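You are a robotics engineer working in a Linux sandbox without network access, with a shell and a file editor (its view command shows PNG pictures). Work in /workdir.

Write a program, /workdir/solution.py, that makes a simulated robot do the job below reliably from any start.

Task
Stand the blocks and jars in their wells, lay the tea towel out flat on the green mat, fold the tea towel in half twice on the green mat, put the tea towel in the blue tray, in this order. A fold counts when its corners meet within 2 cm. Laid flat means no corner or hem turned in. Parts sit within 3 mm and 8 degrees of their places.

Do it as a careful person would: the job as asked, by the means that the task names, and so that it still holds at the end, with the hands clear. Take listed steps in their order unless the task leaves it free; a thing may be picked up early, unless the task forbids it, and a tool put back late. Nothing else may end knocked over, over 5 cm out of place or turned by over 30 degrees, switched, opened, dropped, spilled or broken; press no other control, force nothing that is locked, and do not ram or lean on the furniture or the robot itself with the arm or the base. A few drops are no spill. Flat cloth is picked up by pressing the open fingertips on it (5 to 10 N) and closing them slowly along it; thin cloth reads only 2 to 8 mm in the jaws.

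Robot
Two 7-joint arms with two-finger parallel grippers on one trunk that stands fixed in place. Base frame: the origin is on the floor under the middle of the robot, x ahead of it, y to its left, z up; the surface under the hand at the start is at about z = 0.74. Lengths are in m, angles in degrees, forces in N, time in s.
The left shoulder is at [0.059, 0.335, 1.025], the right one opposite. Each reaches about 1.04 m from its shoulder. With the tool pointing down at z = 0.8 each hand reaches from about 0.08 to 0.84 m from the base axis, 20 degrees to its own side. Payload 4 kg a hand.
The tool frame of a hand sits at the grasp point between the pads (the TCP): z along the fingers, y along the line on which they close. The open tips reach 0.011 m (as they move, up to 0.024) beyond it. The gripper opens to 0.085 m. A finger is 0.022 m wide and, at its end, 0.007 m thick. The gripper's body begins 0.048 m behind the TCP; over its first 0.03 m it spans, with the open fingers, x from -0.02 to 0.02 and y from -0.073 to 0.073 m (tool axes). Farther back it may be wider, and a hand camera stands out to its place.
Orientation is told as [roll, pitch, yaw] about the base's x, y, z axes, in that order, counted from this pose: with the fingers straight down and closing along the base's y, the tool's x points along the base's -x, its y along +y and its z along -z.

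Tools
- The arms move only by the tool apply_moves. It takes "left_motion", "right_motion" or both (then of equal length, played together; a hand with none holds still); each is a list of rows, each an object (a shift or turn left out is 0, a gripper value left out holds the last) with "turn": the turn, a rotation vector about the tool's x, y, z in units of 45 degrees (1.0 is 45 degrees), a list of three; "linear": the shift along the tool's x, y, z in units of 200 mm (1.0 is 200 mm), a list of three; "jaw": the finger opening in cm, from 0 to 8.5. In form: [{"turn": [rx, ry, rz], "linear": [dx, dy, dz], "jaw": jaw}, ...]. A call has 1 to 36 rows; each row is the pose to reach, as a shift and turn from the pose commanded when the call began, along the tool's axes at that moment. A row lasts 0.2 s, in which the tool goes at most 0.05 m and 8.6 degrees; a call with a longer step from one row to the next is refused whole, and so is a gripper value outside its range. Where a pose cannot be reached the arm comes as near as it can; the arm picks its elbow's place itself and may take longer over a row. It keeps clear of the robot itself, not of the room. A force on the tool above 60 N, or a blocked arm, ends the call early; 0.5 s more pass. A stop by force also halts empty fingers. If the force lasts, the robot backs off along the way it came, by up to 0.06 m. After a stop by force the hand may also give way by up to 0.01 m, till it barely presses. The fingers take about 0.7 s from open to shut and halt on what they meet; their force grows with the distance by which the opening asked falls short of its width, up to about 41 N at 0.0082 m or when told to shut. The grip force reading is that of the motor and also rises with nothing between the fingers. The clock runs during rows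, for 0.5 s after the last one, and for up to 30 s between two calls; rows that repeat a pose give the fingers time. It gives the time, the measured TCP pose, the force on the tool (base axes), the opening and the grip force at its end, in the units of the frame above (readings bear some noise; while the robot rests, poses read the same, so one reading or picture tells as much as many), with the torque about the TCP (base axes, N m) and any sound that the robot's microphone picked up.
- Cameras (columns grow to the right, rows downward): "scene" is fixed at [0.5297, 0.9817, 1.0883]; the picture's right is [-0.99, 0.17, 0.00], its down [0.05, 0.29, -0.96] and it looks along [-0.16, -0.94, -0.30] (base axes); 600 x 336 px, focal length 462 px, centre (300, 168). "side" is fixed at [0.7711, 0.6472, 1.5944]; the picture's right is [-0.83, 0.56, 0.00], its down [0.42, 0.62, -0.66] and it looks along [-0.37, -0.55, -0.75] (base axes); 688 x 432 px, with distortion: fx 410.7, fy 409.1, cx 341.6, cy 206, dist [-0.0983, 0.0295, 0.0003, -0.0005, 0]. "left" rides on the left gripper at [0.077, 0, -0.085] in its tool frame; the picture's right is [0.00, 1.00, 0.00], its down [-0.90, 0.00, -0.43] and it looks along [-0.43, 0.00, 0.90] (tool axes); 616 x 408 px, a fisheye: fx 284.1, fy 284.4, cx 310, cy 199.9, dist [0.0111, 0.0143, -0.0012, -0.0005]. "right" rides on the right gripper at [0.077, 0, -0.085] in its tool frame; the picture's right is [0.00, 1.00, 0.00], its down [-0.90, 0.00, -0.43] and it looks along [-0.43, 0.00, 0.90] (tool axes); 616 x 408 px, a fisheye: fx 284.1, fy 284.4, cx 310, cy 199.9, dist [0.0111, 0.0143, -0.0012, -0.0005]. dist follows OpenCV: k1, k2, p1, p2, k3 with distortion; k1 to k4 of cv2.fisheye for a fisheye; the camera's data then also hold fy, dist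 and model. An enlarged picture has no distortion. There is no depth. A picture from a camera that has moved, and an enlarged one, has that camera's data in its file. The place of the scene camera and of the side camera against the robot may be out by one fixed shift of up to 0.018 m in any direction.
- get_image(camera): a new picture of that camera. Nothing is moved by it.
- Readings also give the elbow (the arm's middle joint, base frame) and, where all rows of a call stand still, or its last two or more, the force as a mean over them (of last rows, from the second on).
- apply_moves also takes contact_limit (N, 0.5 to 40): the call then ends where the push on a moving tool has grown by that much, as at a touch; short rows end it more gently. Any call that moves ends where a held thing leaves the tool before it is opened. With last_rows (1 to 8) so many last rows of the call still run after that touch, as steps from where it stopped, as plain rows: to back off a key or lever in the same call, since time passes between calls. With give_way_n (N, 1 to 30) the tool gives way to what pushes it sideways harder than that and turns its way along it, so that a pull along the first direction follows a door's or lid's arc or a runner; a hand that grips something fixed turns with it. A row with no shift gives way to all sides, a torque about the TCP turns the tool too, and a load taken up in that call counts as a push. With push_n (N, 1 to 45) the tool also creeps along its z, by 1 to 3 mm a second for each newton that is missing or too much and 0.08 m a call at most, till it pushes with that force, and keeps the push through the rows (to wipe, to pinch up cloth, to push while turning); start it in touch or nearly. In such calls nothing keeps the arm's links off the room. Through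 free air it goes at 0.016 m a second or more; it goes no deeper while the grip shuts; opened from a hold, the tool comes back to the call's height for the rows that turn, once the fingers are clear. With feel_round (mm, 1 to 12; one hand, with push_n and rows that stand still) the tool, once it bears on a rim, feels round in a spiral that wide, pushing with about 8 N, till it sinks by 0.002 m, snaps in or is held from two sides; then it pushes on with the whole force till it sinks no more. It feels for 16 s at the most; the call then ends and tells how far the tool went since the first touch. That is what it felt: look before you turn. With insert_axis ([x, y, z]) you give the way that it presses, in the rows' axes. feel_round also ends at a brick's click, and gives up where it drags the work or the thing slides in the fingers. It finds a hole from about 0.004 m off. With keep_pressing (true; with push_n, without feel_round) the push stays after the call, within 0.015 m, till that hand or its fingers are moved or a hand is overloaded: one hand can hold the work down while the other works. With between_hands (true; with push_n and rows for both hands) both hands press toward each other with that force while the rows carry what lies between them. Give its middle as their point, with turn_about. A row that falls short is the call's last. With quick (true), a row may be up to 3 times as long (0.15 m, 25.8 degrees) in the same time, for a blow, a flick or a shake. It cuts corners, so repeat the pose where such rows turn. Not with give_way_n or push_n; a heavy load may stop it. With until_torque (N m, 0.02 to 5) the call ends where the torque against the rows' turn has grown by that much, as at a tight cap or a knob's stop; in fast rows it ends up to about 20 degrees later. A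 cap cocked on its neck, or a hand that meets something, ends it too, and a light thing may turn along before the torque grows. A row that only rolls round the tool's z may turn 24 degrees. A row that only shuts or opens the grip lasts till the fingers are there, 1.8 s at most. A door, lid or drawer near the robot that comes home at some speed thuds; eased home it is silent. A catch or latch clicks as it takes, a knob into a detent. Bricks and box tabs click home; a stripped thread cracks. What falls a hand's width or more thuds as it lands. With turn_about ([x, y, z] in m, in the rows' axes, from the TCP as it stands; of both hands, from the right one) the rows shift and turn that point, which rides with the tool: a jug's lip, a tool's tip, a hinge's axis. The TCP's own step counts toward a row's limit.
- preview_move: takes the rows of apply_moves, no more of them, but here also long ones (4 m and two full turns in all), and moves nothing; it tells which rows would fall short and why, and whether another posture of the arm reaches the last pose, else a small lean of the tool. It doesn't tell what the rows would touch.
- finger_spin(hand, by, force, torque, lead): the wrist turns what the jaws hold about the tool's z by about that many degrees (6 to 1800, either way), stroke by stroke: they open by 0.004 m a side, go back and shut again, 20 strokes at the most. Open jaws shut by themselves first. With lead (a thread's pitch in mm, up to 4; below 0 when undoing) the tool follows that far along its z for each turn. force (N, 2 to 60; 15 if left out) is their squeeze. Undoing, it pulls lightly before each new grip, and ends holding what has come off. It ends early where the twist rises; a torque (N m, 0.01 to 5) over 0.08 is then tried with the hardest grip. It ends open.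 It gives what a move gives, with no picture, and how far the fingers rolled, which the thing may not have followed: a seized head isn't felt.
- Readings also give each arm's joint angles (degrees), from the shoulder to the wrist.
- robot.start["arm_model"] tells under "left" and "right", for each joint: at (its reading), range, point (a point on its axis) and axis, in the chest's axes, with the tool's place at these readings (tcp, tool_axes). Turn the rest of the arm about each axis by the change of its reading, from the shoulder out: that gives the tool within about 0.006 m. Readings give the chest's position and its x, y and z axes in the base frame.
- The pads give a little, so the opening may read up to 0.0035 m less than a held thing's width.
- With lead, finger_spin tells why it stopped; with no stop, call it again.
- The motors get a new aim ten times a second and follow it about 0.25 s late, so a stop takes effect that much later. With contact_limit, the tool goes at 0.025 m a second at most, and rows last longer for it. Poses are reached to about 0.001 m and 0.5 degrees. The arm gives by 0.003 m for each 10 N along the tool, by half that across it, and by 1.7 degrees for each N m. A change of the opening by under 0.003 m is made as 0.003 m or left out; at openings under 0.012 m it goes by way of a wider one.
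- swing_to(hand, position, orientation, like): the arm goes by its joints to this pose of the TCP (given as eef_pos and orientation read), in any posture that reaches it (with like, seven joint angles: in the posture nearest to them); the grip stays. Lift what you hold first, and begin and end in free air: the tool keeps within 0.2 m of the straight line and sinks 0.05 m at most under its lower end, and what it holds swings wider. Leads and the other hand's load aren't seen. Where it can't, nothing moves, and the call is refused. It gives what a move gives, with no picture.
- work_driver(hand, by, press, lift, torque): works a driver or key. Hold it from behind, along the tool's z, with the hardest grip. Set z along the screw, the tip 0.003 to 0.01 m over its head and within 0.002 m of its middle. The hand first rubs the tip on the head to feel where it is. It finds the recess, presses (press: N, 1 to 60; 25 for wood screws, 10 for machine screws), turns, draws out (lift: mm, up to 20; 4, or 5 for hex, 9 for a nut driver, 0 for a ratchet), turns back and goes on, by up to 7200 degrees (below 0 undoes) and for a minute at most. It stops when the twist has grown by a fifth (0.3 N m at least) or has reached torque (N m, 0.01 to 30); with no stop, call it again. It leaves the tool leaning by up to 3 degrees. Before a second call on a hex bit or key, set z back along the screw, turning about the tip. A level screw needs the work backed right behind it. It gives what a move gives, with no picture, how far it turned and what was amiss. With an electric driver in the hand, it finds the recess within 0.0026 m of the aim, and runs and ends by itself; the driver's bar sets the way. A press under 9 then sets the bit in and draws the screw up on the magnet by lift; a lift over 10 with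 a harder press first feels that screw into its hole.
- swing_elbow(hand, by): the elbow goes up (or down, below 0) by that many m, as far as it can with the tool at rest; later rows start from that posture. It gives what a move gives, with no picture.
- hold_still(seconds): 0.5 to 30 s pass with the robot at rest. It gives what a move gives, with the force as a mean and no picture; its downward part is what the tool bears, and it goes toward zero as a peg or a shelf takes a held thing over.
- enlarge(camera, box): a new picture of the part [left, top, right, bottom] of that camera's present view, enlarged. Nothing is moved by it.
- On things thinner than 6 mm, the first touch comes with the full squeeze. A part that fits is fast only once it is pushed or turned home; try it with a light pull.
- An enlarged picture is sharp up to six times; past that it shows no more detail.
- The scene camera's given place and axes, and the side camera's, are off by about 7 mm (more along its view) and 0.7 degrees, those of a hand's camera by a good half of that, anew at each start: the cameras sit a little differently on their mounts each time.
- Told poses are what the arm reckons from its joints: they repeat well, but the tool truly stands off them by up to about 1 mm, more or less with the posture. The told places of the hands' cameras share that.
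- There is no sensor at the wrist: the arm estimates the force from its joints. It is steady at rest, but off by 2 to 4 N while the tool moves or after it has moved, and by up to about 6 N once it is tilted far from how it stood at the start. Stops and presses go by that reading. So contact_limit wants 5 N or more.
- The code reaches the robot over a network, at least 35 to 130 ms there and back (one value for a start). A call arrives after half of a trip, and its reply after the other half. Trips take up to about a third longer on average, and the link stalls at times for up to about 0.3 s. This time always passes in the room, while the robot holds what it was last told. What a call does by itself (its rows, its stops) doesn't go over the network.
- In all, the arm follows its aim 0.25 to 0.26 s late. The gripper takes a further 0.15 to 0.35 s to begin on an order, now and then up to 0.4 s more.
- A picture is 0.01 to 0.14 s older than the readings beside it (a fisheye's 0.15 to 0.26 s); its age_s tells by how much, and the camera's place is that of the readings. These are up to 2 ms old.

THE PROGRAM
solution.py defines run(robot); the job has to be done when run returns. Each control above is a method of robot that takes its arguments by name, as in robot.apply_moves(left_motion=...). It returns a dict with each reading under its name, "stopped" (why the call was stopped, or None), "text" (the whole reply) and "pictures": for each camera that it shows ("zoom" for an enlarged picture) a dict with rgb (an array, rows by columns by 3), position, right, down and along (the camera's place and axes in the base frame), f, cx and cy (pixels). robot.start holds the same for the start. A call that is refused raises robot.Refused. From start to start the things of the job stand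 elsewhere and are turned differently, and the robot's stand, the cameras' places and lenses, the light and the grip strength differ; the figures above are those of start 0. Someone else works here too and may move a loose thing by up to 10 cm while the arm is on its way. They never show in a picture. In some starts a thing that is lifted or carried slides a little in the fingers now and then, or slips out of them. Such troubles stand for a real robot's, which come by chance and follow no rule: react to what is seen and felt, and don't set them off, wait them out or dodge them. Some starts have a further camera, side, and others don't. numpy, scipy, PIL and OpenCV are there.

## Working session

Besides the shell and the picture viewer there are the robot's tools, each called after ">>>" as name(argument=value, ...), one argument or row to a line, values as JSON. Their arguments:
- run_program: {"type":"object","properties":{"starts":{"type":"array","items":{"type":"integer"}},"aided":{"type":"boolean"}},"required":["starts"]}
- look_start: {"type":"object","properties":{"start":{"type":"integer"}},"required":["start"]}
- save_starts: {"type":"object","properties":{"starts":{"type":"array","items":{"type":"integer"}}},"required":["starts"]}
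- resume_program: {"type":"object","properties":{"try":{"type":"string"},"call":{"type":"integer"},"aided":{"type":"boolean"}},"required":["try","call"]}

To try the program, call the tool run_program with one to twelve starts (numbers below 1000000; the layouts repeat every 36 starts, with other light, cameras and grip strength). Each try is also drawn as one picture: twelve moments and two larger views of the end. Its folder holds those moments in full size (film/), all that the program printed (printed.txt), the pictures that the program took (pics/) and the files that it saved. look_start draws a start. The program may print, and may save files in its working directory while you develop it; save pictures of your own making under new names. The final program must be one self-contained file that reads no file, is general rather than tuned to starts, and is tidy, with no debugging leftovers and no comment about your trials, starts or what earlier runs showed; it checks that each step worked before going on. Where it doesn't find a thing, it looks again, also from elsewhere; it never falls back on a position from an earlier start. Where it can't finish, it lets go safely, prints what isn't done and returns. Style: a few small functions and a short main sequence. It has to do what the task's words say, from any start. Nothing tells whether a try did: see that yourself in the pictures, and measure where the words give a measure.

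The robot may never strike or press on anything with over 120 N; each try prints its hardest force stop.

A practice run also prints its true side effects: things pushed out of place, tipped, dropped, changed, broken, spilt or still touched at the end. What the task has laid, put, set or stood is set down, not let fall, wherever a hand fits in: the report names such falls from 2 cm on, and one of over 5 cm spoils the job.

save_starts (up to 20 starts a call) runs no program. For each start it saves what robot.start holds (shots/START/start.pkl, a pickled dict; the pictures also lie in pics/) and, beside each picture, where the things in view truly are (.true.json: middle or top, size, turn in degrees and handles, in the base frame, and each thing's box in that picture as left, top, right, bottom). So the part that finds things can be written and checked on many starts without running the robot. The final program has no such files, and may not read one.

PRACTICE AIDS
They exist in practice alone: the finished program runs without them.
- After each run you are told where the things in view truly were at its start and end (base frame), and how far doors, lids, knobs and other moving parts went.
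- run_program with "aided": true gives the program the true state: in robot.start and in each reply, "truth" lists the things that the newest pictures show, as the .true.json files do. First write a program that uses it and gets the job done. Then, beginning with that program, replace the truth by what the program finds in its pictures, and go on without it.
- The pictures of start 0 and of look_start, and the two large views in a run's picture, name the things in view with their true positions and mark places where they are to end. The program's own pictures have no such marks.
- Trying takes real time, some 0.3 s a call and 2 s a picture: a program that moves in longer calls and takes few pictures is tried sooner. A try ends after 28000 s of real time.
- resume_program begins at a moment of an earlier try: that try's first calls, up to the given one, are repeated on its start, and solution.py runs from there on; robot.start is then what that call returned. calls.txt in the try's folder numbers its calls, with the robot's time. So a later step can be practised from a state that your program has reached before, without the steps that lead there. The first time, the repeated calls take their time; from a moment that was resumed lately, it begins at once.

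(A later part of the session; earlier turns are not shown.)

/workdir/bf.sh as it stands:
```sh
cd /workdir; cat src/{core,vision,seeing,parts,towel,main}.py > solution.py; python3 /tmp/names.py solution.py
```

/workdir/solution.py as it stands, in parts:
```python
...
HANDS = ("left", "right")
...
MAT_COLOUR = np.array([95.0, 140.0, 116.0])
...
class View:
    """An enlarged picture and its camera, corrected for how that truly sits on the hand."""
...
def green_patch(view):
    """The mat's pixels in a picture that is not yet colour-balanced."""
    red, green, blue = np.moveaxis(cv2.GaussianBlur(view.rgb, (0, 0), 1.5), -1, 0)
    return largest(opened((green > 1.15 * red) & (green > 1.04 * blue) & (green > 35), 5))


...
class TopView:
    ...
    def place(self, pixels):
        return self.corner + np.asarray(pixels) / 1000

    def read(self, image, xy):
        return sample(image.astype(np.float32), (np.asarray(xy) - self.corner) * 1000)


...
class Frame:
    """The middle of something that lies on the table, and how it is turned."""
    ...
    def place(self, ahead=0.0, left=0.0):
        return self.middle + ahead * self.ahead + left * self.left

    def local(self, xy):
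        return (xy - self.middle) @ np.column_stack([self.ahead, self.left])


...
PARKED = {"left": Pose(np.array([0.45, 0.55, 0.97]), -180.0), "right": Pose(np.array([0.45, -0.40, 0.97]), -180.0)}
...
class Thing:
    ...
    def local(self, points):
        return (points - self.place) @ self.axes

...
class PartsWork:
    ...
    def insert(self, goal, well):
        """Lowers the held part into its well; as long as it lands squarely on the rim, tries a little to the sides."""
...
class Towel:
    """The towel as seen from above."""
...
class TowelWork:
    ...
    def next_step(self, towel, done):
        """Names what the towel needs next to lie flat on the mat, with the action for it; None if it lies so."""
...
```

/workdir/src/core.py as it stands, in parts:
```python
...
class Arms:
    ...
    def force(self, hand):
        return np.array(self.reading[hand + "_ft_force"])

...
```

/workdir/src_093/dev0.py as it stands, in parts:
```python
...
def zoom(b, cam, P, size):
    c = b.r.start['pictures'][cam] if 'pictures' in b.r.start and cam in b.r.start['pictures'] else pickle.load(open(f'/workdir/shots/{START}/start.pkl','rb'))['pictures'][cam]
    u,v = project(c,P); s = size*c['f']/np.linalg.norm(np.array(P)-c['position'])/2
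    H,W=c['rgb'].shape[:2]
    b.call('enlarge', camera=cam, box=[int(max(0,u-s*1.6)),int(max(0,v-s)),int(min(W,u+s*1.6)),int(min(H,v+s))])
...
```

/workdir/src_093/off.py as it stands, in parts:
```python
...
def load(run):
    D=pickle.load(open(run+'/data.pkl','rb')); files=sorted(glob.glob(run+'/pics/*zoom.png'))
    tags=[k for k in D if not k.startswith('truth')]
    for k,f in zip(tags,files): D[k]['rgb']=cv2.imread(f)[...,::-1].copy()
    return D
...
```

```bash
cd /workdir; cat src/off.py | head -40; ls runs/087_start253 | head -50; ls runs/087_start253/pics | head -80 | tr '\n' ' '; grep -n "SEE\|==\|CAL" runs/087_start253/log.txt | head -40
```

```text
# offline helpers
import pickle,glob,json,sys,time,cv2,numpy as np
from mont import mont
np.set_printoptions(precision=4,suppress=True,linewidth=200)
def load(run):
    D=pickle.load(open(run+'/data.pkl','rb')); files=sorted(glob.glob(run+'/pics/*zoom.png'))
    tags=[k for k in D if not k.startswith('truth')]
    for k,f in zip(tags,files): D[k]['rgb']=cv2.imread(f)[...,::-1].copy()
    return D
def pic(f):
    d=json.load(open(f[:-4]+'.json')); d={k:np.array(v) if isinstance(v,list) else v for k,v in d.items()}; d['rgb']=cv2.imread(f)[...,::-1].copy(); return d
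RUNS=sorted(r[:-9] for r in glob.glob('runs/01[34]_*/data.pkl'))
def bgr(x): return np.clip(x,0,255).astype(np.uint8)[...,::-1].copy()
def show(top): return bgr(top.rgb).transpose(1,0,2)[::-1,::-1].copy()   # x up, y left
def spx(top,xy):
    p=(np.asarray(xy)[:2]-top.corner)*1000; return (int(round(top.rgb.shape[0]-1-p[1])),int(round(top.rgb.shape[1]-1-p[0])))
def balanced(p,mount=np.zeros(6)):
    v=View(p); return View(p,mount,MAT_COLOUR/np.median(v.rgb[green_patch(v)],0))
def dbg(f):
    d=pickle.load(open(f,'rb')); run=f.rsplit('/',1)[0]
    if run not in _P: _P[run]=[(x,np.array(json.load(open(x))['position'])) for x in sorted(glob.glob(run+'/pics/*zoom.json'))]
    V=[]; tool=Pose(**d['tool'])
    for (p,) in d['views']:
        x=min(_P[run],key=lambda e:np.linalg.norm(e[1]-p['position'])+1e-4*abs(json.load(open(e[0]))['cx']-p['cx']) if np.linalg.norm(e[1]-p['position'])<0.001 else 9)[0]
        p=dict(p,rgb=cv2.imread(x[:-5]+'.png')[...,::-1].copy())
        A=np.column_stack([p[k] for k in ('right','down','along')])@np.array([[0,-.9,-.43],[1,0,0],[0,-.43,.9]]).T
        t=pose_from(p['position']-A@[0.077,0,-0.085],A,0) if len(d['views'])>1 else tool
        V.append(View(p,d['mount'],d['gain'],hand_boxes(t,d['width'])[:4]))
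    K={k.name:k for k in KINDS}
    d.update(views=V,tool=tool,parts=[Thing(K[n].model,a,p,K[n]) for n,a,p in d['parts']],holder=Thing(holder_model(WELLS),*d['holder']))
    return d
_P={}
calls.txt
film
film.png
log.txt
pics
printed.txt
solution.py
t033.jpg
t046.jpg
t062.jpg
t080.jpg
t100.jpg
t109.jpg
t130.jpg
t132.jpg
t141.jpg
t143.jpg
t152.jpg
t173.jpg
t175.jpg
000_left.json 000_left.png 000_right.json 000_right.png 000_scene.json 000_scene.png 000_side.json 000_side.png 005_zoom.json 005_zoom.png 007_zoom.json 007_zoom.png 010_zoom.json 010_zoom.png 013_zoom.json 013_zoom.png 017_zoom.json 017_zoom.png 021_zoom.json 021_zoom.png 023_zoom.json 023_zoom.png 026_zoom.json 026_zoom.png 030_zoom.json 030_zoom.png 033_zoom.json 033_zoom.png 036_zoom.json 036_zoom.png 040_zoom.json 040_zoom.png 044_zoom.json 044_zoom.png 061_zoom.json 061_zoom.png 081_zoom.json 081_zoom.png 103_zoom.json 103_zoom.png 126_zoom.json 126_zoom.png 137_zoom.json 137_zoom.png 160_zoom.json 160_zoom.png 162_zoom.json 162_zoom.png 172_zoom.json 172_zoom.png 174_zoom.json 174_zoom.png 184_zoom.json 184_zoom.png 208_zoom.json 208_zoom.png 210_zoom.json 210_zoom.png 22:CAL [0.1012, -0.0258, 0.1038] [0.0037, -0.0022, -0.0066, 0.4032, 0.1198, -0.0001] 0.0001
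30:CAL [0.1002, -0.3491, -0.4241] [-0.0077, 0.0027, 0.0012, 0.4032, 0.1198, -0.0001] 0.0002
32:== PARTS
39:SEE 33 area 0.25 tips [-0.17, 0.5, 0.11, -0.01, -0.1, 1.01, 0.27] motifs 5 hems [] 
54:SEE 46 area 0.35 tips [-0.06, 0.55, 0.12, -1.11] motifs 2 hems [] cut
73:SEE 62 area 0.60 tips [0.0, 0.0, -1.07, -0.45, 0.0, 0.07, 1.15, 0.87, -0.11, 0.0] motifs 10 hems [] cut
94:SEE 80 area 0.95 tips [0.17, 1.15, 1.15, 0.95] motifs 15 hems [(30, 412), (10, 451)] 
96:== pull
118:SEE 100 area 0.93 tips [-0.32, 0.16, 1.15, 0.91] motifs 15 hems [(30, 416), (29, 432)] 
120:== relay
130:SEE 109 area 0.91 tips [0.07, 0.8, 1.15, -0.34] motifs 15 hems [(35, 420), (31, 425)] 
132:== miss
155:SEE 130 area 0.79 tips [0.66, 1.0, 0.02, 1.11] motifs 10 hems [(49, 396), (23, 415)] cut
159:SEE 132 area 0.79 tips [0.75, 1.0, 0.01, 1.12] motifs 10 hems [(51, 391), (23, 416)] 
161:== turn
171:SEE 141 area 0.78 tips [0.73, 1.03, 0.17, -0.41] motifs 10 hems [(46, 395), (28, 418)] cut
175:SEE 143 area 0.78 tips [0.61, 1.01, 0.19, -0.1] motifs 10 hems [(47, 393), (29, 413)] 
177:== miss
187:SEE 152 area 0.78 tips [0.55, 1.0, 0.04, -0.38] motifs 10 hems [(45, 396), (38, 411)] 
189:== miss
212:SEE 173 area 0.99 tips [1.12, 1.1, 1.1, -0.35] motifs 15 hems [(7, 453), (12, 442)] cut
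216:SEE 175 area 1.00 tips [1.11, 1.1, 1.15, -0.38] motifs 15 hems [(7, 453), (12, 449)] 
218:== relay
225:    log('== PARTS'); TowelWork(arms,eyes,mat).finish(); log('== DONE')
```

```bash
cd /workdir; cat > /tmp/stub.py <<'E'
import sys,glob,json; sys.path.insert(0,'/workdir')
from solution import *
import solution as S
def pic(f):
    d=json.load(open(f[:-4]+'.json')); d={k:np.array(v) if isinstance(v,list) else v for k,v in d.items()}; d['rgb']=cv2.imread(f)[...,::-1].copy(); return d
r='/workdir/runs/087_start253/pics/'
v=View(pic(r+'005_zoom.png')); gain=MAT_COLOUR/np.median(v.rgb[green_patch(v)],0)
mat=Frame(np.array([0.4032,0.1198]),0.0); mount=np.r_[np.radians([0.1,-0.03,0.1]),0.0037,-0.0022,-0.0066]
class A:
    def __init__(s): s.p={h:PARKED[h] for h in HANDS}
    def pose(s,h): return s.p[h]
    def width(s,h): return 0.03
    def travel(s,h,p): s.p[h]=p; print('  travel',h,p.pos.round(3))
    def go(s,g,**k):
        for h,p in g.items(): s.p[h]=p[-1] if isinstance(p,list) else p
    move=go
    def play(s,g,**k):
        for h,p in g.items(): print('  play',h,len(p),p[0].pos.round(3),p[-1].pos.round(3),p[-1].jaw,k); s.p[h]=p[-1]
w=TowelWork.__new__(TowelWork); w.arms=A(); w.mat=mat; w.tray=Frame(mat.place(0,-0.42),0); w.bed=mat; w.square={}; w.led=mat.ahead
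for n,done in (('081',['pull']),('103',['pull','relay']),('103',['pull','relay','miss']),('208',['relay']),('210',['relay','slide']),('210',['relay','slide','miss'])):
  for f in sorted(glob.glob(r+'*zoom.png')):
    if f.endswith(n+'_zoom.png'):
        try: t=Towel(View(pic(f),mount,gain),mat,mat.middle)
        except Trouble as e: print(n,e); continue
        st=w.next_step(t,done); print(n,done,[(round(h.fault*1000),mat.local(h.worst).round(3)) for h in t.hems],st and st[0])
        if st and st[0] in('wipe','roll'): st[1]()
E
python3 /tmp/stub.py; ls runs/087_start253/pics | grep png | tr '\n' ' '
```

```text
081 ['pull'] [] pull
103 ['pull', 'relay'] [(30, array([-0.081,  0.264])), (10, array([ 0.245, -0.201]))] wipe
  travel left [0.35  0.304 0.829]
  play left 20 [0.35  0.304 0.769] [0.341 0.336 0.769] 0.0805 {'push_n': 7}
103 ['pull', 'relay', 'miss'] [(30, array([-0.081,  0.264])), (10, array([ 0.245, -0.201]))] turn
208 ['relay'] [(7, array([-0.081, -0.182])), (12, array([ 0.238, -0.175]))] slide
210 ['relay', 'slide'] [(7, array([-0.081, -0.183])), (8, array([ 0.238, -0.175]))] slide
210 ['relay', 'slide', 'miss'] [(7, array([-0.081, -0.183])), (8, array([ 0.238, -0.175]))] slide
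000_left.png 000_right.png 000_scene.png 000_side.png 005_zoom.png 007_zoom.png 010_zoom.png 013_zoom.png 017_zoom.png 021_zoom.png 023_zoom.png 026_zoom.png 030_zoom.png 033_zoom.png 036_zoom.png 040_zoom.png 044_zoom.png 061_zoom.png 081_zoom.png 103_zoom.png 126_zoom.png 137_zoom.png 160_zoom.png 162_zoom.png 172_zoom.png 174_zoom.png 184_zoom.png 208_zoom.png 210_zoom.png 
```

```bash
cd /workdir; sed -i "s/for n,done in .*/for n,done in (('126',['pull','relay']),('126',['pull','relay','miss']),('137',['pull','relay','miss']),('137',['pull','relay','miss','roll','miss'])):/" /tmp/stub.py; python3 /tmp/stub.py; python3 - <<'E'
import re
s=open('/workdir/src/core.py').read()
print(re.findall(r'.*force.*',open('/workdir/solution.py').read()))
E
```

```text
126 ['pull', 'relay'] [(30, array([-0.08 ,  0.274])), (29, array([0.072, 0.27 ]))] wipe
  travel left [0.344 0.311 0.829]
  play left 18 [0.344 0.311 0.769] [0.339 0.339 0.769] 0.07 {'push_n': 7}
126 ['pull', 'relay', 'miss'] [(30, array([-0.08 ,  0.274])), (29, array([0.072, 0.27 ]))] roll
  travel left [0.475 0.262 0.814]
  play left 17 [0.475 0.262 0.754] [0.475 0.182 0.754] 0.08 {'push_n': 5}
137 ['pull', 'relay', 'miss'] [(36, array([-0.089,  0.312])), (31, array([0.064, 0.299]))] roll
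  travel left [0.461 0.289 0.814]
  play left 17 [0.461 0.289 0.754] [0.461 0.209 0.754] 0.08 {'push_n': 5}
137 ['pull', 'relay', 'miss', 'roll', 'miss'] [(36, array([-0.089,  0.312])), (31, array([0.064, 0.299]))] turn
['    def force(self, hand):', '        return np.array(self.reading[hand + "_ft_force"])', '        if self.arms.width(HAND) > 0.005 and self.arms.reading[HAND + "_grip_force"] > 10:']
```

```bash
cd /workdir; python3 - <<'E'
s=open('src/core.py').read()
a='''    def force(self, hand):
        return np.array(self.reading[hand + "_ft_force"])

'''
assert a in s; open('src/core.py','w').write(s.replace(a,''))
E
bash bf.sh; python3 -c "import solution"; cp solution.py final_094.py
```

```text
undefined {}
unused ['_']
self? []
```

>>> run_program(
  starts=[324,325,326,327,328,329,330,331,332,333,334,335],
)

```text
start 324: the program ran to its end; ended at 880 s after 397 calls; force stops 0; side effects: none; picture: runs/094_start324/film.png
truly, at the start (base frame, m): round printing block middle [0.477, 0.361, 0.769], turned 76.0 degrees; square printing block middle [0.401, 0.518, 0.769], turned 77.0 degrees; oblong printing block middle [0.473, 0.445, 0.769], turned -82.0 degrees; three-sided printing block middle [0.382, 0.392, 0.769], turned -40.0 degrees; six-sided printing block middle [0.463, 0.507, 0.769], turned -78.0 degrees; ink jar middle [0.418, 0.445, 0.77], turned -90.0 degrees; ink jar middle [0.371, 0.456, 0.77], turned -80.0 degrees; tea towel middle [0.538, 0.082, 0.761], its own corners [[0.566, -0.049, 0.741], [0.603, 0.099, 0.741], [0.464, 0.17, 0.741], [0.493, 0.039, 0.741]], 24% lying open; green mat top [0.503, 0.07, 0.74], turned -90.0 degrees; linen tray top [0.438, -0.334, 0.744], turned -88.0 degrees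; printing set board middle [0.513, 0.445, 0.748], turned -90.0 degrees; printing block holder middle [0.598, 0.445, 0.758], turned -90.0 degrees
truly, at the end (base frame, m): round printing block middle [0.551, 0.498, 0.775], turned 101.0 degrees; square printing block middle [0.551, 0.445, 0.775], turned 90.0 degrees; oblong printing block middle [0.557, 0.394, 0.775], turned -91.0 degrees; three-sided printing block middle [0.601, 0.491, 0.775], turned -90.0 degrees; six-sided printing block middle [0.6, 0.437, 0.775], turned -90.0 degrees; ink jar middle [0.649, 0.41, 0.776], turned -107.0 degrees; ink jar middle [0.649, 0.475, 0.776], turned -93.0 degrees; tea towel middle [0.434, -0.318, 0.748], its own corners [[0.36, -0.208, 0.749], [0.35, -0.216, 0.749], [0.35, -0.215, 0.747], [0.357, -0.217, 0.745]], 26% lying open; green mat top [0.503, 0.07, 0.74], turned -90.0 degrees; linen tray top [0.438, -0.334, 0.744], turned -88.0 degrees; blue tray middle [0.438, -0.334, 0.755], turned -88.0 degrees; printing set board middle [0.513, 0.445, 0.748], turned -90.0 degrees; printing block holder middle [0.598, 0.445, 0.758], turned -90.0 degrees
Trying again: the ink jar has moved.
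Trying again: a part is not where it was seen.
Flattening the towel: pull.
Flattening the towel: slide.
The job is done.

start 325: the program ran to its end; ended at 1087 s after 487 calls; force stops 0; side effects: none; picture: runs/094_start325/film.png
truly, at the start (base frame, m): round printing block middle [0.368, 0.435, 0.769], turned -90.0 degrees; square printing block middle [0.224, 0.579, 0.764], turned 111.0 degrees; oblong printing block middle [0.315, 0.454, 0.769], turned -106.0 degrees; three-sided printing block middle [0.251, 0.422, 0.769], turned 173.0 degrees; six-sided printing block middle [0.335, 0.606, 0.764], turned -56.0 degrees; ink jar middle [0.349, 0.543, 0.77], turned -133.0 degrees; ink jar middle [0.272, 0.51, 0.77], turned 5.0 degrees; tea towel middle [0.428, 0.127, 0.759], its own corners [[0.486, -0.002, 0.741], [0.491, 0.15, 0.742], [0.338, 0.188, 0.741], [0.368, 0.06, 0.745]], 25% lying open; green mat top [0.403, 0.12, 0.74], turned -90.0 degrees; linen tray top [0.331, -0.222, 0.744], turned -93.0 degrees; printing block holder middle [0.498, 0.495, 0.758], turned -90.0 degrees; printing set board middle [0.413, 0.495, 0.748], turned -90.0 degrees; blue tray middle [0.331, -0.222, 0.755], turned -93.0 degrees
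truly, at the end (base frame, m): round printing block middle [0.45, 0.548, 0.775], turned -80.0 degrees; square printing block middle [0.45, 0.495, 0.775], turned 0.0 degrees; oblong printing block middle [0.456, 0.444, 0.775], turned -90.0 degrees; three-sided printing block middle [0.493, 0.536, 0.775], turned 150.0 degrees; six-sided printing block middle [0.5, 0.487, 0.775], turned -90.0 degrees; ink jar middle [0.549, 0.461, 0.776], turned -120.0 degrees; ink jar middle [0.548, 0.525, 0.776], turned -8.0 degrees; tea towel middle [0.335, -0.208, 0.748], its own corners [[0.263, -0.105, 0.757], [0.262, -0.096, 0.755], [0.259, -0.1, 0.747], [0.27, -0.096, 0.747]], 25% lying open; green mat top [0.403, 0.12, 0.74], turned -90.0 degrees; linen tray top [0.334, -0.234, 0.744], turned -91.0 degrees; printing block holder middle [0.498, 0.495, 0.758], turned -90.0 degrees; printing set board middle [0.413, 0.495, 0.748], turned -90.0 degrees; blue tray middle [0.334, -0.234, 0.755], turned -91.0 degrees; purple t-shirt middle [0.41, -0.78, 0.762], its own corners (two of the hem, then the upper outer ends) [[0.359, -0.803, 0.743], [0.414, -0.774, 0.742], [0.442, -0.842, 0.741], [0.366, -0.665, 0.741]], the middle of its top edge [0.455, -0.745, 0.742], 22% lying open
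Trying again: the ink jar has moved.
Trying again: a part is not where it was seen.
Trying again: the oblong block does not go into its well.
Flattening the towel: pull.
Flattening the towel: relay.
Flattening the towel: slide.
Flattening the towel: wipe.
Flattening the towel: slide.
The job is done.

start 326: the program ran to its end; ended at 1049 s after 478 calls; force stops 0; side effects: none; picture: runs/094_start326/film.png
truly, at the start (base frame, m): round printing block middle [0.525, 0.304, 0.769], turned 104.0 degrees; square printing block middle [0.399, 0.502, 0.766], turned -121.0 degrees; oblong printing block middle [0.523, 0.395, 0.769], turned -82.0 degrees; three-sided printing block middle [0.452, 0.338, 0.769], turned 39.0 degrees; six-sided printing block middle [0.492, 0.505, 0.765], turned -72.0 degrees; ink jar middle [0.546, 0.44, 0.77], turned -177.0 degrees; ink jar middle [0.415, 0.395, 0.77], turned -90.0 degrees; tea towel middle [0.536, 0.034, 0.762], its own corners [[0.577, -0.088, 0.741], [0.58, 0.077, 0.741], [0.445, 0.108, 0.741], [0.5, -0.067, 0.741]], 23% lying open; green mat top [0.553, 0.02, 0.74], turned -90.0 degrees; linen tray top [0.486, -0.36, 0.744], turned -94.0 degrees; printing set board middle [0.563, 0.395, 0.748], turned -90.0 degrees; printing block holder middle [0.648, 0.395, 0.758], turned -90.0 degrees; blue tray middle [0.486, -0.36, 0.755], turned -94.0 degrees
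truly, at the end (base frame, m): round printing block middle [0.601, 0.447, 0.775], turned 123.0 degrees; square printing block middle [0.6, 0.396, 0.775], turned 179.0 degrees; oblong printing block middle [0.606, 0.344, 0.775], turned -91.0 degrees; three-sided printing block middle [0.643, 0.445, 0.775], turned 30.0 degrees; six-sided printing block middle [0.65, 0.388, 0.775], turned -90.0 degrees; ink jar middle [0.699, 0.425, 0.776], turned 174.0 degrees; ink jar middle [0.699, 0.361, 0.776], turned -111.0 degrees; tea towel middle [0.489, -0.334, 0.748], its own corners [[0.422, -0.227, 0.755], [0.415, -0.218, 0.75], [0.418, -0.219, 0.747], [0.425, -0.221, 0.745]], 26% lying open; green mat top [0.553, 0.02, 0.74], turned -90.0 degrees; linen tray top [0.486, -0.359, 0.744], turned -94.0 degrees; blue tray middle [0.486, -0.359, 0.755], turned -94.0 degrees; printing set board middle [0.563, 0.395, 0.748], turned -90.0 degrees; printing block holder middle [0.648, 0.395, 0.758], turned -90.0 degrees
Flattening the towel: pull.
Flattening the towel: lay.
Flattening the towel: relay.
Flattening the towel: wipe.
Flattening the towel: turn.
Flattening the towel: relay.
Flattening the towel: turn.
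Flattening the towel: relay.
Flattening the towel: slide.
The job is done.

start 327: the program ran to its end; ended at 878 s after 391 calls; force stops 0; side effects: none; picture: runs/094_start327/film.png
truly, at the start (base frame, m): round printing block middle [0.373, 0.353, 0.769], turned 171.0 degrees; square printing block middle [0.318, 0.538, 0.769], turned -166.0 degrees; oblong printing block middle [0.373, 0.445, 0.769], turned -82.0 degrees; three-sided printing block middle [0.282, 0.391, 0.769], turned -40.0 degrees; six-sided printing block middle [0.386, 0.538, 0.769], turned -64.0 degrees; ink jar middle [0.318, 0.445, 0.77], turned -90.0 degrees; ink jar middle [0.265, 0.445, 0.77], turned -90.0 degrees; tea towel middle [0.449, 0.057, 0.759], its own corners [[0.467, -0.078, 0.741], [0.512, 0.065, 0.741], [0.387, 0.152, 0.741], [0.38, -0.001, 0.743]], 26% lying open; green mat top [0.403, 0.07, 0.74], turned -90.0 degrees; linen tray top [0.343, -0.331, 0.744], turned -87.0 degrees; printing block holder middle [0.498, 0.445, 0.758], turned -90.0 degrees; printing set board middle [0.413, 0.445, 0.748], turned -90.0 degrees; blue tray middle [0.343, -0.331, 0.755], turned -87.0 degrees
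truly, at the end (base frame, m): round printing block middle [0.45, 0.497, 0.775], turned 169.0 degrees; square printing block middle [0.449, 0.445, 0.775], turned -180.0 degrees; oblong printing block middle [0.456, 0.392, 0.775], turned -90.0 degrees; three-sided printing block middle [0.501, 0.49, 0.775], turned -90.0 degrees; six-sided printing block middle [0.5, 0.437, 0.775], turned -90.0 degrees; ink jar middle [0.548, 0.476, 0.776], turned -111.0 degrees; ink jar middle [0.549, 0.41, 0.776], turned -115.0 degrees; tea towel middle [0.342, -0.303, 0.747], its own corners [[0.265, -0.205, 0.757], [0.259, -0.198, 0.756], [0.259, -0.204, 0.749], [0.268, -0.197, 0.745]], 26% lying open; green mat top [0.403, 0.07, 0.74], turned -90.0 degrees; linen tray top [0.343, -0.33, 0.744], turned -87.0 degrees; printing block holder middle [0.498, 0.445, 0.758], turned -90.0 degrees; printing set board middle [0.413, 0.445, 0.748], turned -90.0 degrees; blue tray middle [0.343, -0.33, 0.755], turned -87.0 degrees
Flattening the towel: pull.
Flattening the towel: slide.
The job is done.

start 328: the program ran to its end; ended at 1703 s after 804 calls; force stops 0; side effects: none; picture: runs/094_start328/film.png
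truly, at the start (base frame, m): round printing block middle [0.394, 0.331, 0.769], turned -90.0 degrees; square printing block middle [0.242, 0.48, 0.769], turned -112.0 degrees; oblong printing block middle [0.373, 0.395, 0.769], turned -82.0 degrees; three-sided printing block middle [0.273, 0.334, 0.769], turned -85.0 degrees; six-sided printing block middle [0.386, 0.456, 0.769], turned -7.0 degrees; ink jar middle [0.348, 0.268, 0.752], turned -177.0 degrees; ink jar middle [0.324, 0.442, 0.77], turned 127.0 degrees; tea towel middle [0.469, 0.083, 0.76], its own corners [[0.474, -0.05, 0.741], [0.528, 0.093, 0.742], [0.4, 0.171, 0.741], [0.475, 0.005, 0.781]], 23% lying open; green mat top [0.403, 0.02, 0.74], turned -90.0 degrees; linen tray top [0.345, -0.342, 0.744], turned -94.0 degrees; printing block holder middle [0.498, 0.395, 0.758], turned -90.0 degrees; printing set board middle [0.413, 0.395, 0.748], turned -90.0 degrees; blue tray middle [0.345, -0.342, 0.755], turned -94.0 degrees
truly, at the end (base frame, m): round printing block middle [0.45, 0.446, 0.775], turned -57.0 degrees; square printing block middle [0.45, 0.394, 0.775], turned 179.0 degrees; oblong printing block middle [0.457, 0.343, 0.775], turned -90.0 degrees; three-sided printing block middle [0.502, 0.44, 0.775], turned -90.0 degrees; six-sided printing block middle [0.501, 0.387, 0.775], turned -30.0 degrees; ink jar middle [0.548, 0.424, 0.776], turned -129.0 degrees; ink jar middle [0.549, 0.36, 0.776], turned 111.0 degrees; tea towel middle [0.344, -0.339, 0.748], its own corners [[0.285, -0.223, 0.757], [0.273, -0.225, 0.756], [0.271, -0.228, 0.746], [0.276, -0.228, 0.745]], 26% lying open; green mat top [0.403, 0.02, 0.74], turned -90.0 degrees; linen tray top [0.345,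 -0.342, 0.744], turned -94.0 degrees; blue tray middle [0.345, -0.342, 0.755], turned -94.0 degrees; printing block holder middle [0.499, 0.395, 0.758], turned -90.0 degrees; printing set board middle [0.413, 0.395, 0.748], turned -90.0 degrees
Trying again: the round block has moved.
Trying again: a part is not where it was seen.
Flattening the towel: pull.
Flattening the towel: pull.
Flattening the towel: relay.
Flattening the towel: wipe.
Flattening the towel: slide.
Flattening the towel: wipe.
Flattening the towel: wipe.
Flattening the towel: turn.
Trying again: the right hand has no cloth.
Flattening the towel: pull.
Flattening the towel: relay.
Flattening the towel: wipe.
Flattening the towel: turn.
Flattening the towel: wipe.
Flattening the towel: turn.
Flattening the towel: relay.
Flattening the towel: slide.
Flattening the towel: slide.
The job is done.

start 329: the program ran to its end; ended at 977 s after 434 calls; force stops 0; side effects: none; picture: runs/094_start329/film.png
truly, at the start (base frame, m): round printing block middle [0.396, 0.359, 0.769], turned -44.0 degrees; square printing block middle [0.299, 0.51, 0.769], turned 18.0 degrees; oblong printing block middle [0.366, 0.459, 0.769], turned 166.0 degrees; three-sided printing block middle [0.299, 0.304, 0.757], turned -6.0 degrees; six-sided printing block middle [0.364, 0.52, 0.769], turned -21.0 degrees; ink jar middle [0.432, 0.5, 0.77], turned -25.0 degrees; ink jar middle [0.315, 0.445, 0.77], turned -90.0 degrees; tea towel middle [0.496, 0.106, 0.759], its own corners [[0.502, -0.041, 0.741], [0.563, 0.095, 0.741], [0.438, 0.203, 0.741], [0.43, 0.088, 0.741]], 25% lying open; green mat top [0.453, 0.07, 0.74], turned -90.0 degrees; linen tray top [0.383, -0.333, 0.744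], turned -89.0 degrees; printing set board middle [0.463, 0.445, 0.748], turned -90.0 degrees; printing block holder middle [0.548, 0.445, 0.758], turned -90.0 degrees
truly, at the end (base frame, m): round printing block middle [0.501, 0.497, 0.775], turned -35.0 degrees; square printing block middle [0.5, 0.445, 0.775], turned 0.0 degrees; oblong printing block middle [0.506, 0.393, 0.775], turned 91.0 degrees; three-sided printing block middle [0.542, 0.486, 0.775], turned 151.0 degrees; six-sided printing block middle [0.55, 0.437, 0.775], turned -30.0 degrees; ink jar middle [0.599, 0.476, 0.776], turned -33.0 degrees; ink jar middle [0.599, 0.41, 0.776], turned -105.0 degrees; tea towel middle [0.38, -0.318, 0.747], its own corners [[0.312, -0.204, 0.755], [0.302, -0.21, 0.757], [0.299, -0.215, 0.748], [0.307, -0.216, 0.746]], 27% lying open; green mat top [0.453, 0.07, 0.74], turned -90.0 degrees; linen tray top [0.383, -0.332, 0.744], turned -89.0 degrees; blue tray middle [0.383, -0.332, 0.755], turned -89.0 degrees; printing set board middle [0.463, 0.445, 0.748], turned -90.0 degrees; printing block holder middle [0.548, 0.445, 0.758], turned -90.0 degrees
Flattening the towel: pull.
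Flattening the towel: slide.
The job is done.

start 330: the program ran to its end; ended at 1026 s after 455 calls; force stops 0; side effects: none; picture: runs/094_start330/film.png
truly, at the start (base frame, m): round printing block middle [0.468, 0.435, 0.769], turned -90.0 degrees; square printing block middle [0.341, 0.483, 0.769], turned 20.0 degrees; oblong printing block middle [0.473, 0.495, 0.769], turned -82.0 degrees; three-sided printing block middle [0.434, 0.366, 0.749], turned -140.0 degrees; six-sided printing block middle [0.485, 0.551, 0.769], turned -111.0 degrees; ink jar middle [0.418, 0.495, 0.77], turned -90.0 degrees; ink jar middle [0.391, 0.446, 0.77], turned -95.0 degrees; tea towel middle [0.496, 0.223, 0.758], its own corners [[0.543, 0.087, 0.741], [0.544, 0.256, 0.741], [0.411, 0.294, 0.741], [0.456, 0.173, 0.743]], 24% lying open; green mat top [0.503, 0.12, 0.74], turned -90.0 degrees; linen tray top [0.436, -0.343, 0.744], turned -90.0 degrees; printing set board middle [0.513, 0.495, 0.748], turned -90.0 degrees; printing block holder middle [0.598, 0.495, 0.758], turned -90.0 degrees
truly, at the end (base frame, m): round printing block middle [0.55, 0.547, 0.775], turned -79.0 degrees; square printing block middle [0.55, 0.495, 0.775], turned 0.0 degrees; oblong printing block middle [0.557, 0.443, 0.775], turned -90.0 degrees; three-sided printing block middle [0.593, 0.546, 0.775], turned 30.0 degrees; six-sided printing block middle [0.6, 0.487, 0.775], turned -149.0 degrees; ink jar middle [0.649, 0.526, 0.776], turned -93.0 degrees; ink jar middle [0.649, 0.46, 0.776], turned -83.0 degrees; tea towel middle [0.436, -0.339, 0.748], its own corners [[0.358, -0.242, 0.757], [0.357, -0.231, 0.758], [0.355, -0.231, 0.749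], [0.365, -0.228, 0.745]], 26% lying open; green mat top [0.503, 0.12, 0.74], turned -90.0 degrees; linen tray top [0.436, -0.343, 0.744], turned -90.0 degrees; blue tray middle [0.436, -0.343, 0.755], turned -90.0 degrees; printing set board middle [0.513, 0.495, 0.748], turned -90.0 degrees; printing block holder middle [0.598, 0.495, 0.758], turned -90.0 degrees; purple t-shirt middle [0.51, -0.78, 0.762], its own corners (two of the hem, then the upper outer ends) [[0.459, -0.803, 0.743], [0.514, -0.774, 0.742], [0.542, -0.842, 0.741], [0.466, -0.665, 0.741]], the middle of its top edge [0.555, -0.745, 0.742], 22% lying open
Trying again: the ink jar has moved.
Trying again: a part is not where it was seen.
Flattening the towel: pull.
Flattening the towel: relay.
The job is done.

start 331: the program ran to its end; ended at 1409 s after 665 calls; force stops 0; side effects: none; picture: runs/094_start331/film.png
truly, at the start (base frame, m): round printing block middle [0.457, 0.418, 0.769], turned -142.0 degrees; square printing block middle [0.378, 0.557, 0.769], turned -70.0 degrees; oblong printing block middle [0.473, 0.495, 0.769], turned -82.0 degrees; three-sided printing block middle [0.396, 0.446, 0.769], turned 175.0 degrees; six-sided printing block middle [0.463, 0.557, 0.769], turned -78.0 degrees; ink jar middle [0.362, 0.375, 0.752], turned 0.0 degrees; ink jar middle [0.391, 0.494, 0.77], turned -126.0 degrees; tea towel middle [0.542, 0.165, 0.76], its own corners [[0.561, 0.021, 0.741], [0.602, 0.187, 0.741], [0.487, 0.256, 0.741], [0.476, 0.145, 0.741]], 26% lying open; green mat top [0.503, 0.12, 0.74], turned -90.0 degrees; linen tray top [0.436, -0.308, 0.744], turned -90.0 degrees; printing set board middle [0.513, 0.495, 0.748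], turned -90.0 degrees; printing block holder middle [0.598, 0.495, 0.758], turned -90.0 degrees; blue tray middle [0.436, -0.308, 0.755], turned -90.0 degrees
truly, at the end (base frame, m): round printing block middle [0.551, 0.547, 0.775], turned -124.0 degrees; square printing block middle [0.55, 0.496, 0.775], turned -90.0 degrees; oblong printing block middle [0.556, 0.444, 0.775], turned -90.0 degrees; three-sided printing block middle [0.593, 0.535, 0.775], turned 150.0 degrees; six-sided printing block middle [0.6, 0.487, 0.775], turned -90.0 degrees; ink jar middle [0.649, 0.46, 0.776], turned 113.0 degrees; ink jar middle [0.649, 0.525, 0.776], turned -126.0 degrees; tea towel middle [0.438, -0.311, 0.75], its own corners [[0.361, -0.202, 0.747], [0.365, -0.204, 0.753], [0.356, -0.203, 0.761], [0.383, -0.219, 0.776]], 26% lying open; green mat top [0.503, 0.12, 0.74], turned -90.0 degrees; linen tray top [0.436, -0.308, 0.744], turned -90.0 degrees; printing set board middle [0.513, 0.495, 0.748], turned -90.0 degrees; blue tray middle [0.436, -0.308, 0.755], turned -90.0 degrees; printing block holder middle [0.598, 0.495, 0.758], turned -90.0 degrees; purple t-shirt middle [0.51, -0.78, 0.762], its own corners (two of the hem, then the upper outer ends) [[0.459, -0.803, 0.743], [0.514, -0.774, 0.742], [0.542, -0.842, 0.741], [0.466, -0.665, 0.741]], the middle of its top edge [0.555, -0.745, 0.742], 22% lying open
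Flattening the towel: pull.
Flattening the towel: wipe.
Flattening the towel: roll.
Flattening the towel: lay.
Flattening the towel: wipe.
Flattening the towel: roll.
Flattening the towel: lay.
Flattening the towel: wipe.
Flattening the towel: roll.
Flattening the towel: lay.
Flattening the towel: wipe.
Flattening the towel: roll.
Flattening the towel: pull.
Flattening the towel: slide.
Flattening the towel: wipe.
Flattening the towel: turn.
Flattening the towel: wipe.
Flattening the towel: relay.
Flattening the towel: slide.
Flattening the towel: wipe.
Not sure that the towel's corners meet within 2 cm.

start 332: the program ran to its end; ended at 841 s after 370 calls; force stops 0; side effects: none; picture: runs/094_start332/film.png
truly, at the start (base frame, m): round printing block middle [0.453, 0.511, 0.769], turned -115.0 degrees; square printing block middle [0.397, 0.52, 0.769], turned 70.0 degrees; oblong printing block middle [0.523, 0.445, 0.769], turned -82.0 degrees; three-sided printing block middle [0.399, 0.347, 0.769], turned -153.0 degrees; six-sided printing block middle [0.513, 0.507, 0.769], turned -78.0 degrees; ink jar middle [0.542, 0.379, 0.77], turned -79.0 degrees; ink jar middle [0.415, 0.445, 0.77], turned -90.0 degrees; tea towel middle [0.536, 0.095, 0.758], its own corners [[0.587, -0.026, 0.741], [0.594, 0.127, 0.741], [0.444, 0.149, 0.741], [0.473, -0.02, 0.741]], 25% lying open; green mat top [0.553, 0.07, 0.74], turned -90.0 degrees; linen tray top [0.497, -0.365, 0.744], turned -93.0 degrees; printing set board middle [0.563, 0.445, 0.748], turned -90.0 degrees; printing block holder middle [0.648, 0.445, 0.758], turned -90.0 degrees; blue tray middle [0.497, -0.365, 0.755], turned -93.0 degrees
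truly, at the end (base frame, m): round printing block middle [0.6, 0.496, 0.775], turned -102.0 degrees; square printing block middle [0.6, 0.444, 0.775], turned 90.0 degrees; oblong printing block middle [0.606, 0.392, 0.775], turned -90.0 degrees; three-sided printing block middle [0.651, 0.489, 0.775], turned -90.0 degrees; six-sided printing block middle [0.649, 0.437, 0.775], turned -90.0 degrees; ink jar middle [0.699, 0.475, 0.776], turned -59.0 degrees; ink jar middle [0.699, 0.409, 0.776], turned -105.0 degrees; tea towel middle [0.497, -0.362, 0.747], its own corners [[0.426, -0.255, 0.758], [0.42, -0.253, 0.759], [0.421, -0.254, 0.747], [0.426, -0.254, 0.745]], 27% lying open; green mat top [0.553, 0.07, 0.74], turned -90.0 degrees; linen tray top [0.497, -0.365, 0.744], turned -93.0 degrees; blue tray middle [0.497, -0.365, 0.755], turned -93.0 degrees; printing set board middle [0.563, 0.445, 0.748], turned -90.0 degrees; printing block holder middle [0.648, 0.445, 0.758], turned -90.0 degrees
Flattening the towel: pull.
Flattening the towel: relay.
Flattening the towel: slide.
The job is done.

start 333: the program ran to its end; ended at 850 s after 387 calls; force stops 0; side effects: none; picture: runs/094_start333/film.png
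truly, at the start (base frame, m): round printing block middle [0.367, 0.415, 0.769], turned -134.0 degrees; square printing block middle [0.257, 0.543, 0.769], turned 34.0 degrees; oblong printing block middle [0.373, 0.495, 0.769], turned -82.0 degrees; three-sided printing block middle [0.246, 0.429, 0.769], turned -151.0 degrees; six-sided printing block middle [0.368, 0.584, 0.769], turned -163.0 degrees; ink jar middle [0.318, 0.495, 0.77], turned -90.0 degrees; ink jar middle [0.309, 0.589, 0.77], turned -3.0 degrees; tea towel middle [0.448, 0.142, 0.758], its own corners [[0.452, -0.008, 0.741], [0.509, 0.158, 0.741], [0.403, 0.249, 0.741], [0.387, 0.127, 0.743]], 27% lying open; green mat top [0.403, 0.12, 0.74], turned -90.0 degrees; linen tray top [0.344, -0.227, 0.744], turned -91.0 degrees; printing block holder middle [0.498, 0.495, 0.758], turned -90.0 degrees; printing set board middle [0.413, 0.495, 0.748], turned -90.0 degrees; blue tray middle [0.344, -0.227, 0.755], turned -91.0 degrees
truly, at the end (base frame, m): round printing block middle [0.45, 0.546, 0.775], turned -124.0 degrees; square printing block middle [0.451, 0.494, 0.775], turned 0.0 degrees; oblong printing block middle [0.457, 0.443, 0.775], turned -90.0 degrees; three-sided printing block middle [0.494, 0.535, 0.775], turned 150.0 degrees; six-sided printing block middle [0.5, 0.487, 0.775], turned 150.0 degrees; ink jar middle [0.549, 0.459, 0.776], turned -106.0 degrees; ink jar middle [0.549, 0.524, 0.776], turned -22.0 degrees; tea towel middle [0.343, -0.209, 0.748], its own corners [[0.271, -0.105, 0.757], [0.27, -0.098, 0.757], [0.268, -0.098, 0.746], [0.278, -0.099, 0.745]], 26% lying open; green mat top [0.403, 0.12, 0.74], turned -90.0 degrees; linen tray top [0.344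, -0.233, 0.744], turned -91.0 degrees; printing block holder middle [0.498, 0.495, 0.758], turned -90.0 degrees; printing set board middle [0.413, 0.495, 0.748], turned -90.0 degrees; blue tray middle [0.344, -0.233, 0.755], turned -91.0 degrees; purple t-shirt middle [0.41, -0.78, 0.762], its own corners (two of the hem, then the upper outer ends) [[0.359, -0.803, 0.743], [0.414, -0.774, 0.742], [0.442, -0.842, 0.741], [0.366, -0.665, 0.741]], the middle of its top edge [0.455, -0.745, 0.742], 22% lying open
Flattening the towel: pull.
Flattening the towel: slide.
The job is done.

start 334: the program ran to its end; ended at 907 s after 419 calls; force stops 0; side effects: none; picture: runs/094_start334/film.png
truly, at the start (base frame, m): round printing block middle [0.496, 0.375, 0.769], turned -91.0 degrees; square printing block middle [0.391, 0.532, 0.769], turned -111.0 degrees; oblong printing block middle [0.523, 0.445, 0.769], turned -82.0 degrees; three-sided printing block middle [0.44, 0.389, 0.769], turned 54.0 degrees; six-sided printing block middle [0.482, 0.554, 0.765], turned -87.0 degrees; ink jar middle [0.545, 0.507, 0.77], turned 98.0 degrees; ink jar middle [0.395, 0.442, 0.77], turned -15.0 degrees; tea towel middle [0.529, 0.127, 0.761], its own corners [[0.584, -0.001, 0.741], [0.591, 0.135, 0.742], [0.438, 0.196, 0.741], [0.463, 0.069, 0.741]], 25% lying open; green mat top [0.553, 0.07, 0.74], turned -90.0 degrees; linen tray top [0.491, -0.356, 0.744], turned -94.0 degrees; printing set board middle [0.563, 0.445, 0.748], turned -90.0 degrees; printing block holder middle [0.648, 0.445, 0.758], turned -90.0 degrees
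truly, at the end (base frame, m): round printing block middle [0.6, 0.497, 0.775], turned -101.0 degrees; square printing block middle [0.6, 0.444, 0.775], turned -90.0 degrees; oblong printing block middle [0.606, 0.393, 0.775], turned -90.0 degrees; three-sided printing block middle [0.642, 0.495, 0.775], turned 31.0 degrees; six-sided printing block middle [0.651, 0.436, 0.775], turned -90.0 degrees; ink jar middle [0.698, 0.409, 0.776], turned 73.0 degrees; ink jar middle [0.698, 0.475, 0.776], turned -16.0 degrees; tea towel middle [0.486, -0.342, 0.748], its own corners [[0.422, -0.232, 0.757], [0.414, -0.231, 0.749], [0.414, -0.229, 0.747], [0.427, -0.222, 0.745]], 27% lying open; green mat top [0.553, 0.07, 0.74], turned -90.0 degrees; linen tray top [0.491, -0.356, 0.744], turned -94.0 degrees; blue tray middle [0.491, -0.356, 0.755], turned -94.0 degrees; printing set board middle [0.563, 0.445, 0.748], turned -90.0 degrees; printing block holder middle [0.648, 0.445, 0.758], turned -90.0 degrees
Trying again: the square block does not go into its well.
Flattening the towel: pull.
Flattening the towel: slide.
Flattening the towel: slide.
Flattening the towel: slide.
The job is done.

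start 335: the program ran to its end; ended at 1387 s after 631 calls; force stops 0; side effects: none; picture: runs/094_start335/film.png
truly, at the start (base frame, m): round printing block middle [0.468, 0.435, 0.769], turned -90.0 degrees; square printing block middle [0.411, 0.552, 0.769], turned 0.0 degrees; oblong printing block middle [0.473, 0.495, 0.769], turned -82.0 degrees; three-sided printing block middle [0.387, 0.416, 0.769], turned 93.0 degrees; six-sided printing block middle [0.489, 0.603, 0.765], turned -3.0 degrees; ink jar middle [0.414, 0.476, 0.77], turned 127.0 degrees; ink jar middle [0.344, 0.523, 0.77], turned -127.0 degrees; tea towel middle [0.51, 0.169, 0.765], its own corners [[0.526, 0.034, 0.741], [0.572, 0.17, 0.741], [0.445, 0.268, 0.741], [0.469, 0.128, 0.741]], 20% lying open; green mat top [0.503, 0.12, 0.74], turned -90.0 degrees; linen tray top [0.44, -0.298, 0.744], turned -85.0 degrees; printing set board middle [0.513, 0.495, 0.748], turned -90.0 degrees; printing block holder middle [0.598, 0.495, 0.758], turned -90.0 degrees; blue tray middle [0.44, -0.298, 0.755], turned -85.0 degrees
truly, at the end (base frame, m): round printing block middle [0.551, 0.547, 0.775], turned -79.0 degrees; square printing block middle [0.551, 0.494, 0.775], turned -1.0 degrees; oblong printing block middle [0.556, 0.443, 0.775], turned -90.0 degrees; three-sided printing block middle [0.592, 0.535, 0.775], turned 150.0 degrees; six-sided printing block middle [0.6, 0.487, 0.775], turned -30.0 degrees; ink jar middle [0.649, 0.46, 0.776], turned 119.0 degrees; ink jar middle [0.649, 0.526, 0.776], turned -137.0 degrees; tea towel middle [0.574, 0.128, 0.743], its own corners [[0.662, -0.087, 0.746], [0.655, 0.321, 0.744], [0.439, 0.361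, 0.743], [0.434, -0.092, 0.749]], 81% lying open; green mat top [0.503, 0.12, 0.74], turned -90.0 degrees; linen tray top [0.44, -0.298, 0.744], turned -85.0 degrees; printing set board middle [0.513, 0.495, 0.748], turned -90.0 degrees; blue tray middle [0.44, -0.298, 0.755], turned -85.0 degrees; printing block holder middle [0.598, 0.495, 0.758], turned -90.0 degrees; purple t-shirt middle [0.51, -0.78, 0.762], its own corners (two of the hem, then the upper outer ends) [[0.46, -0.803, 0.743], [0.514, -0.774, 0.742], [0.543, -0.842, 0.741], [0.466, -0.665, 0.741]], the middle of its top edge [0.556, -0.745, 0.742], 22% lying open
Trying again: the round block does not go into its well.
Flattening the towel: pull.
Flattening the towel: wipe.
Flattening the towel: roll.
Flattening the towel: lay.
Flattening the towel: slide.
Flattening the towel: wipe.
Flattening the towel: turn.
Flattening the towel: relay.
Flattening the towel: slide.
Flattening the towel: turn.
Flattening the towel: wipe.
Flattening the towel: wipe.
Flattening the towel: pull.
Flattening the towel: lay.
Flattening the towel: relay.
Flattening the towel: wipe.
Flattening the towel: slide.
Flattening the towel: wipe.
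Flattening the towel: slide.
Flattening the towel: wipe.
Flattening the towel: slide.
Flattening the towel: wipe.
Flattening the towel: wipe.
Flattening the towel: turn.
Not done: folding the towel and putting it in the tray, since the towel does not lie flat.
```

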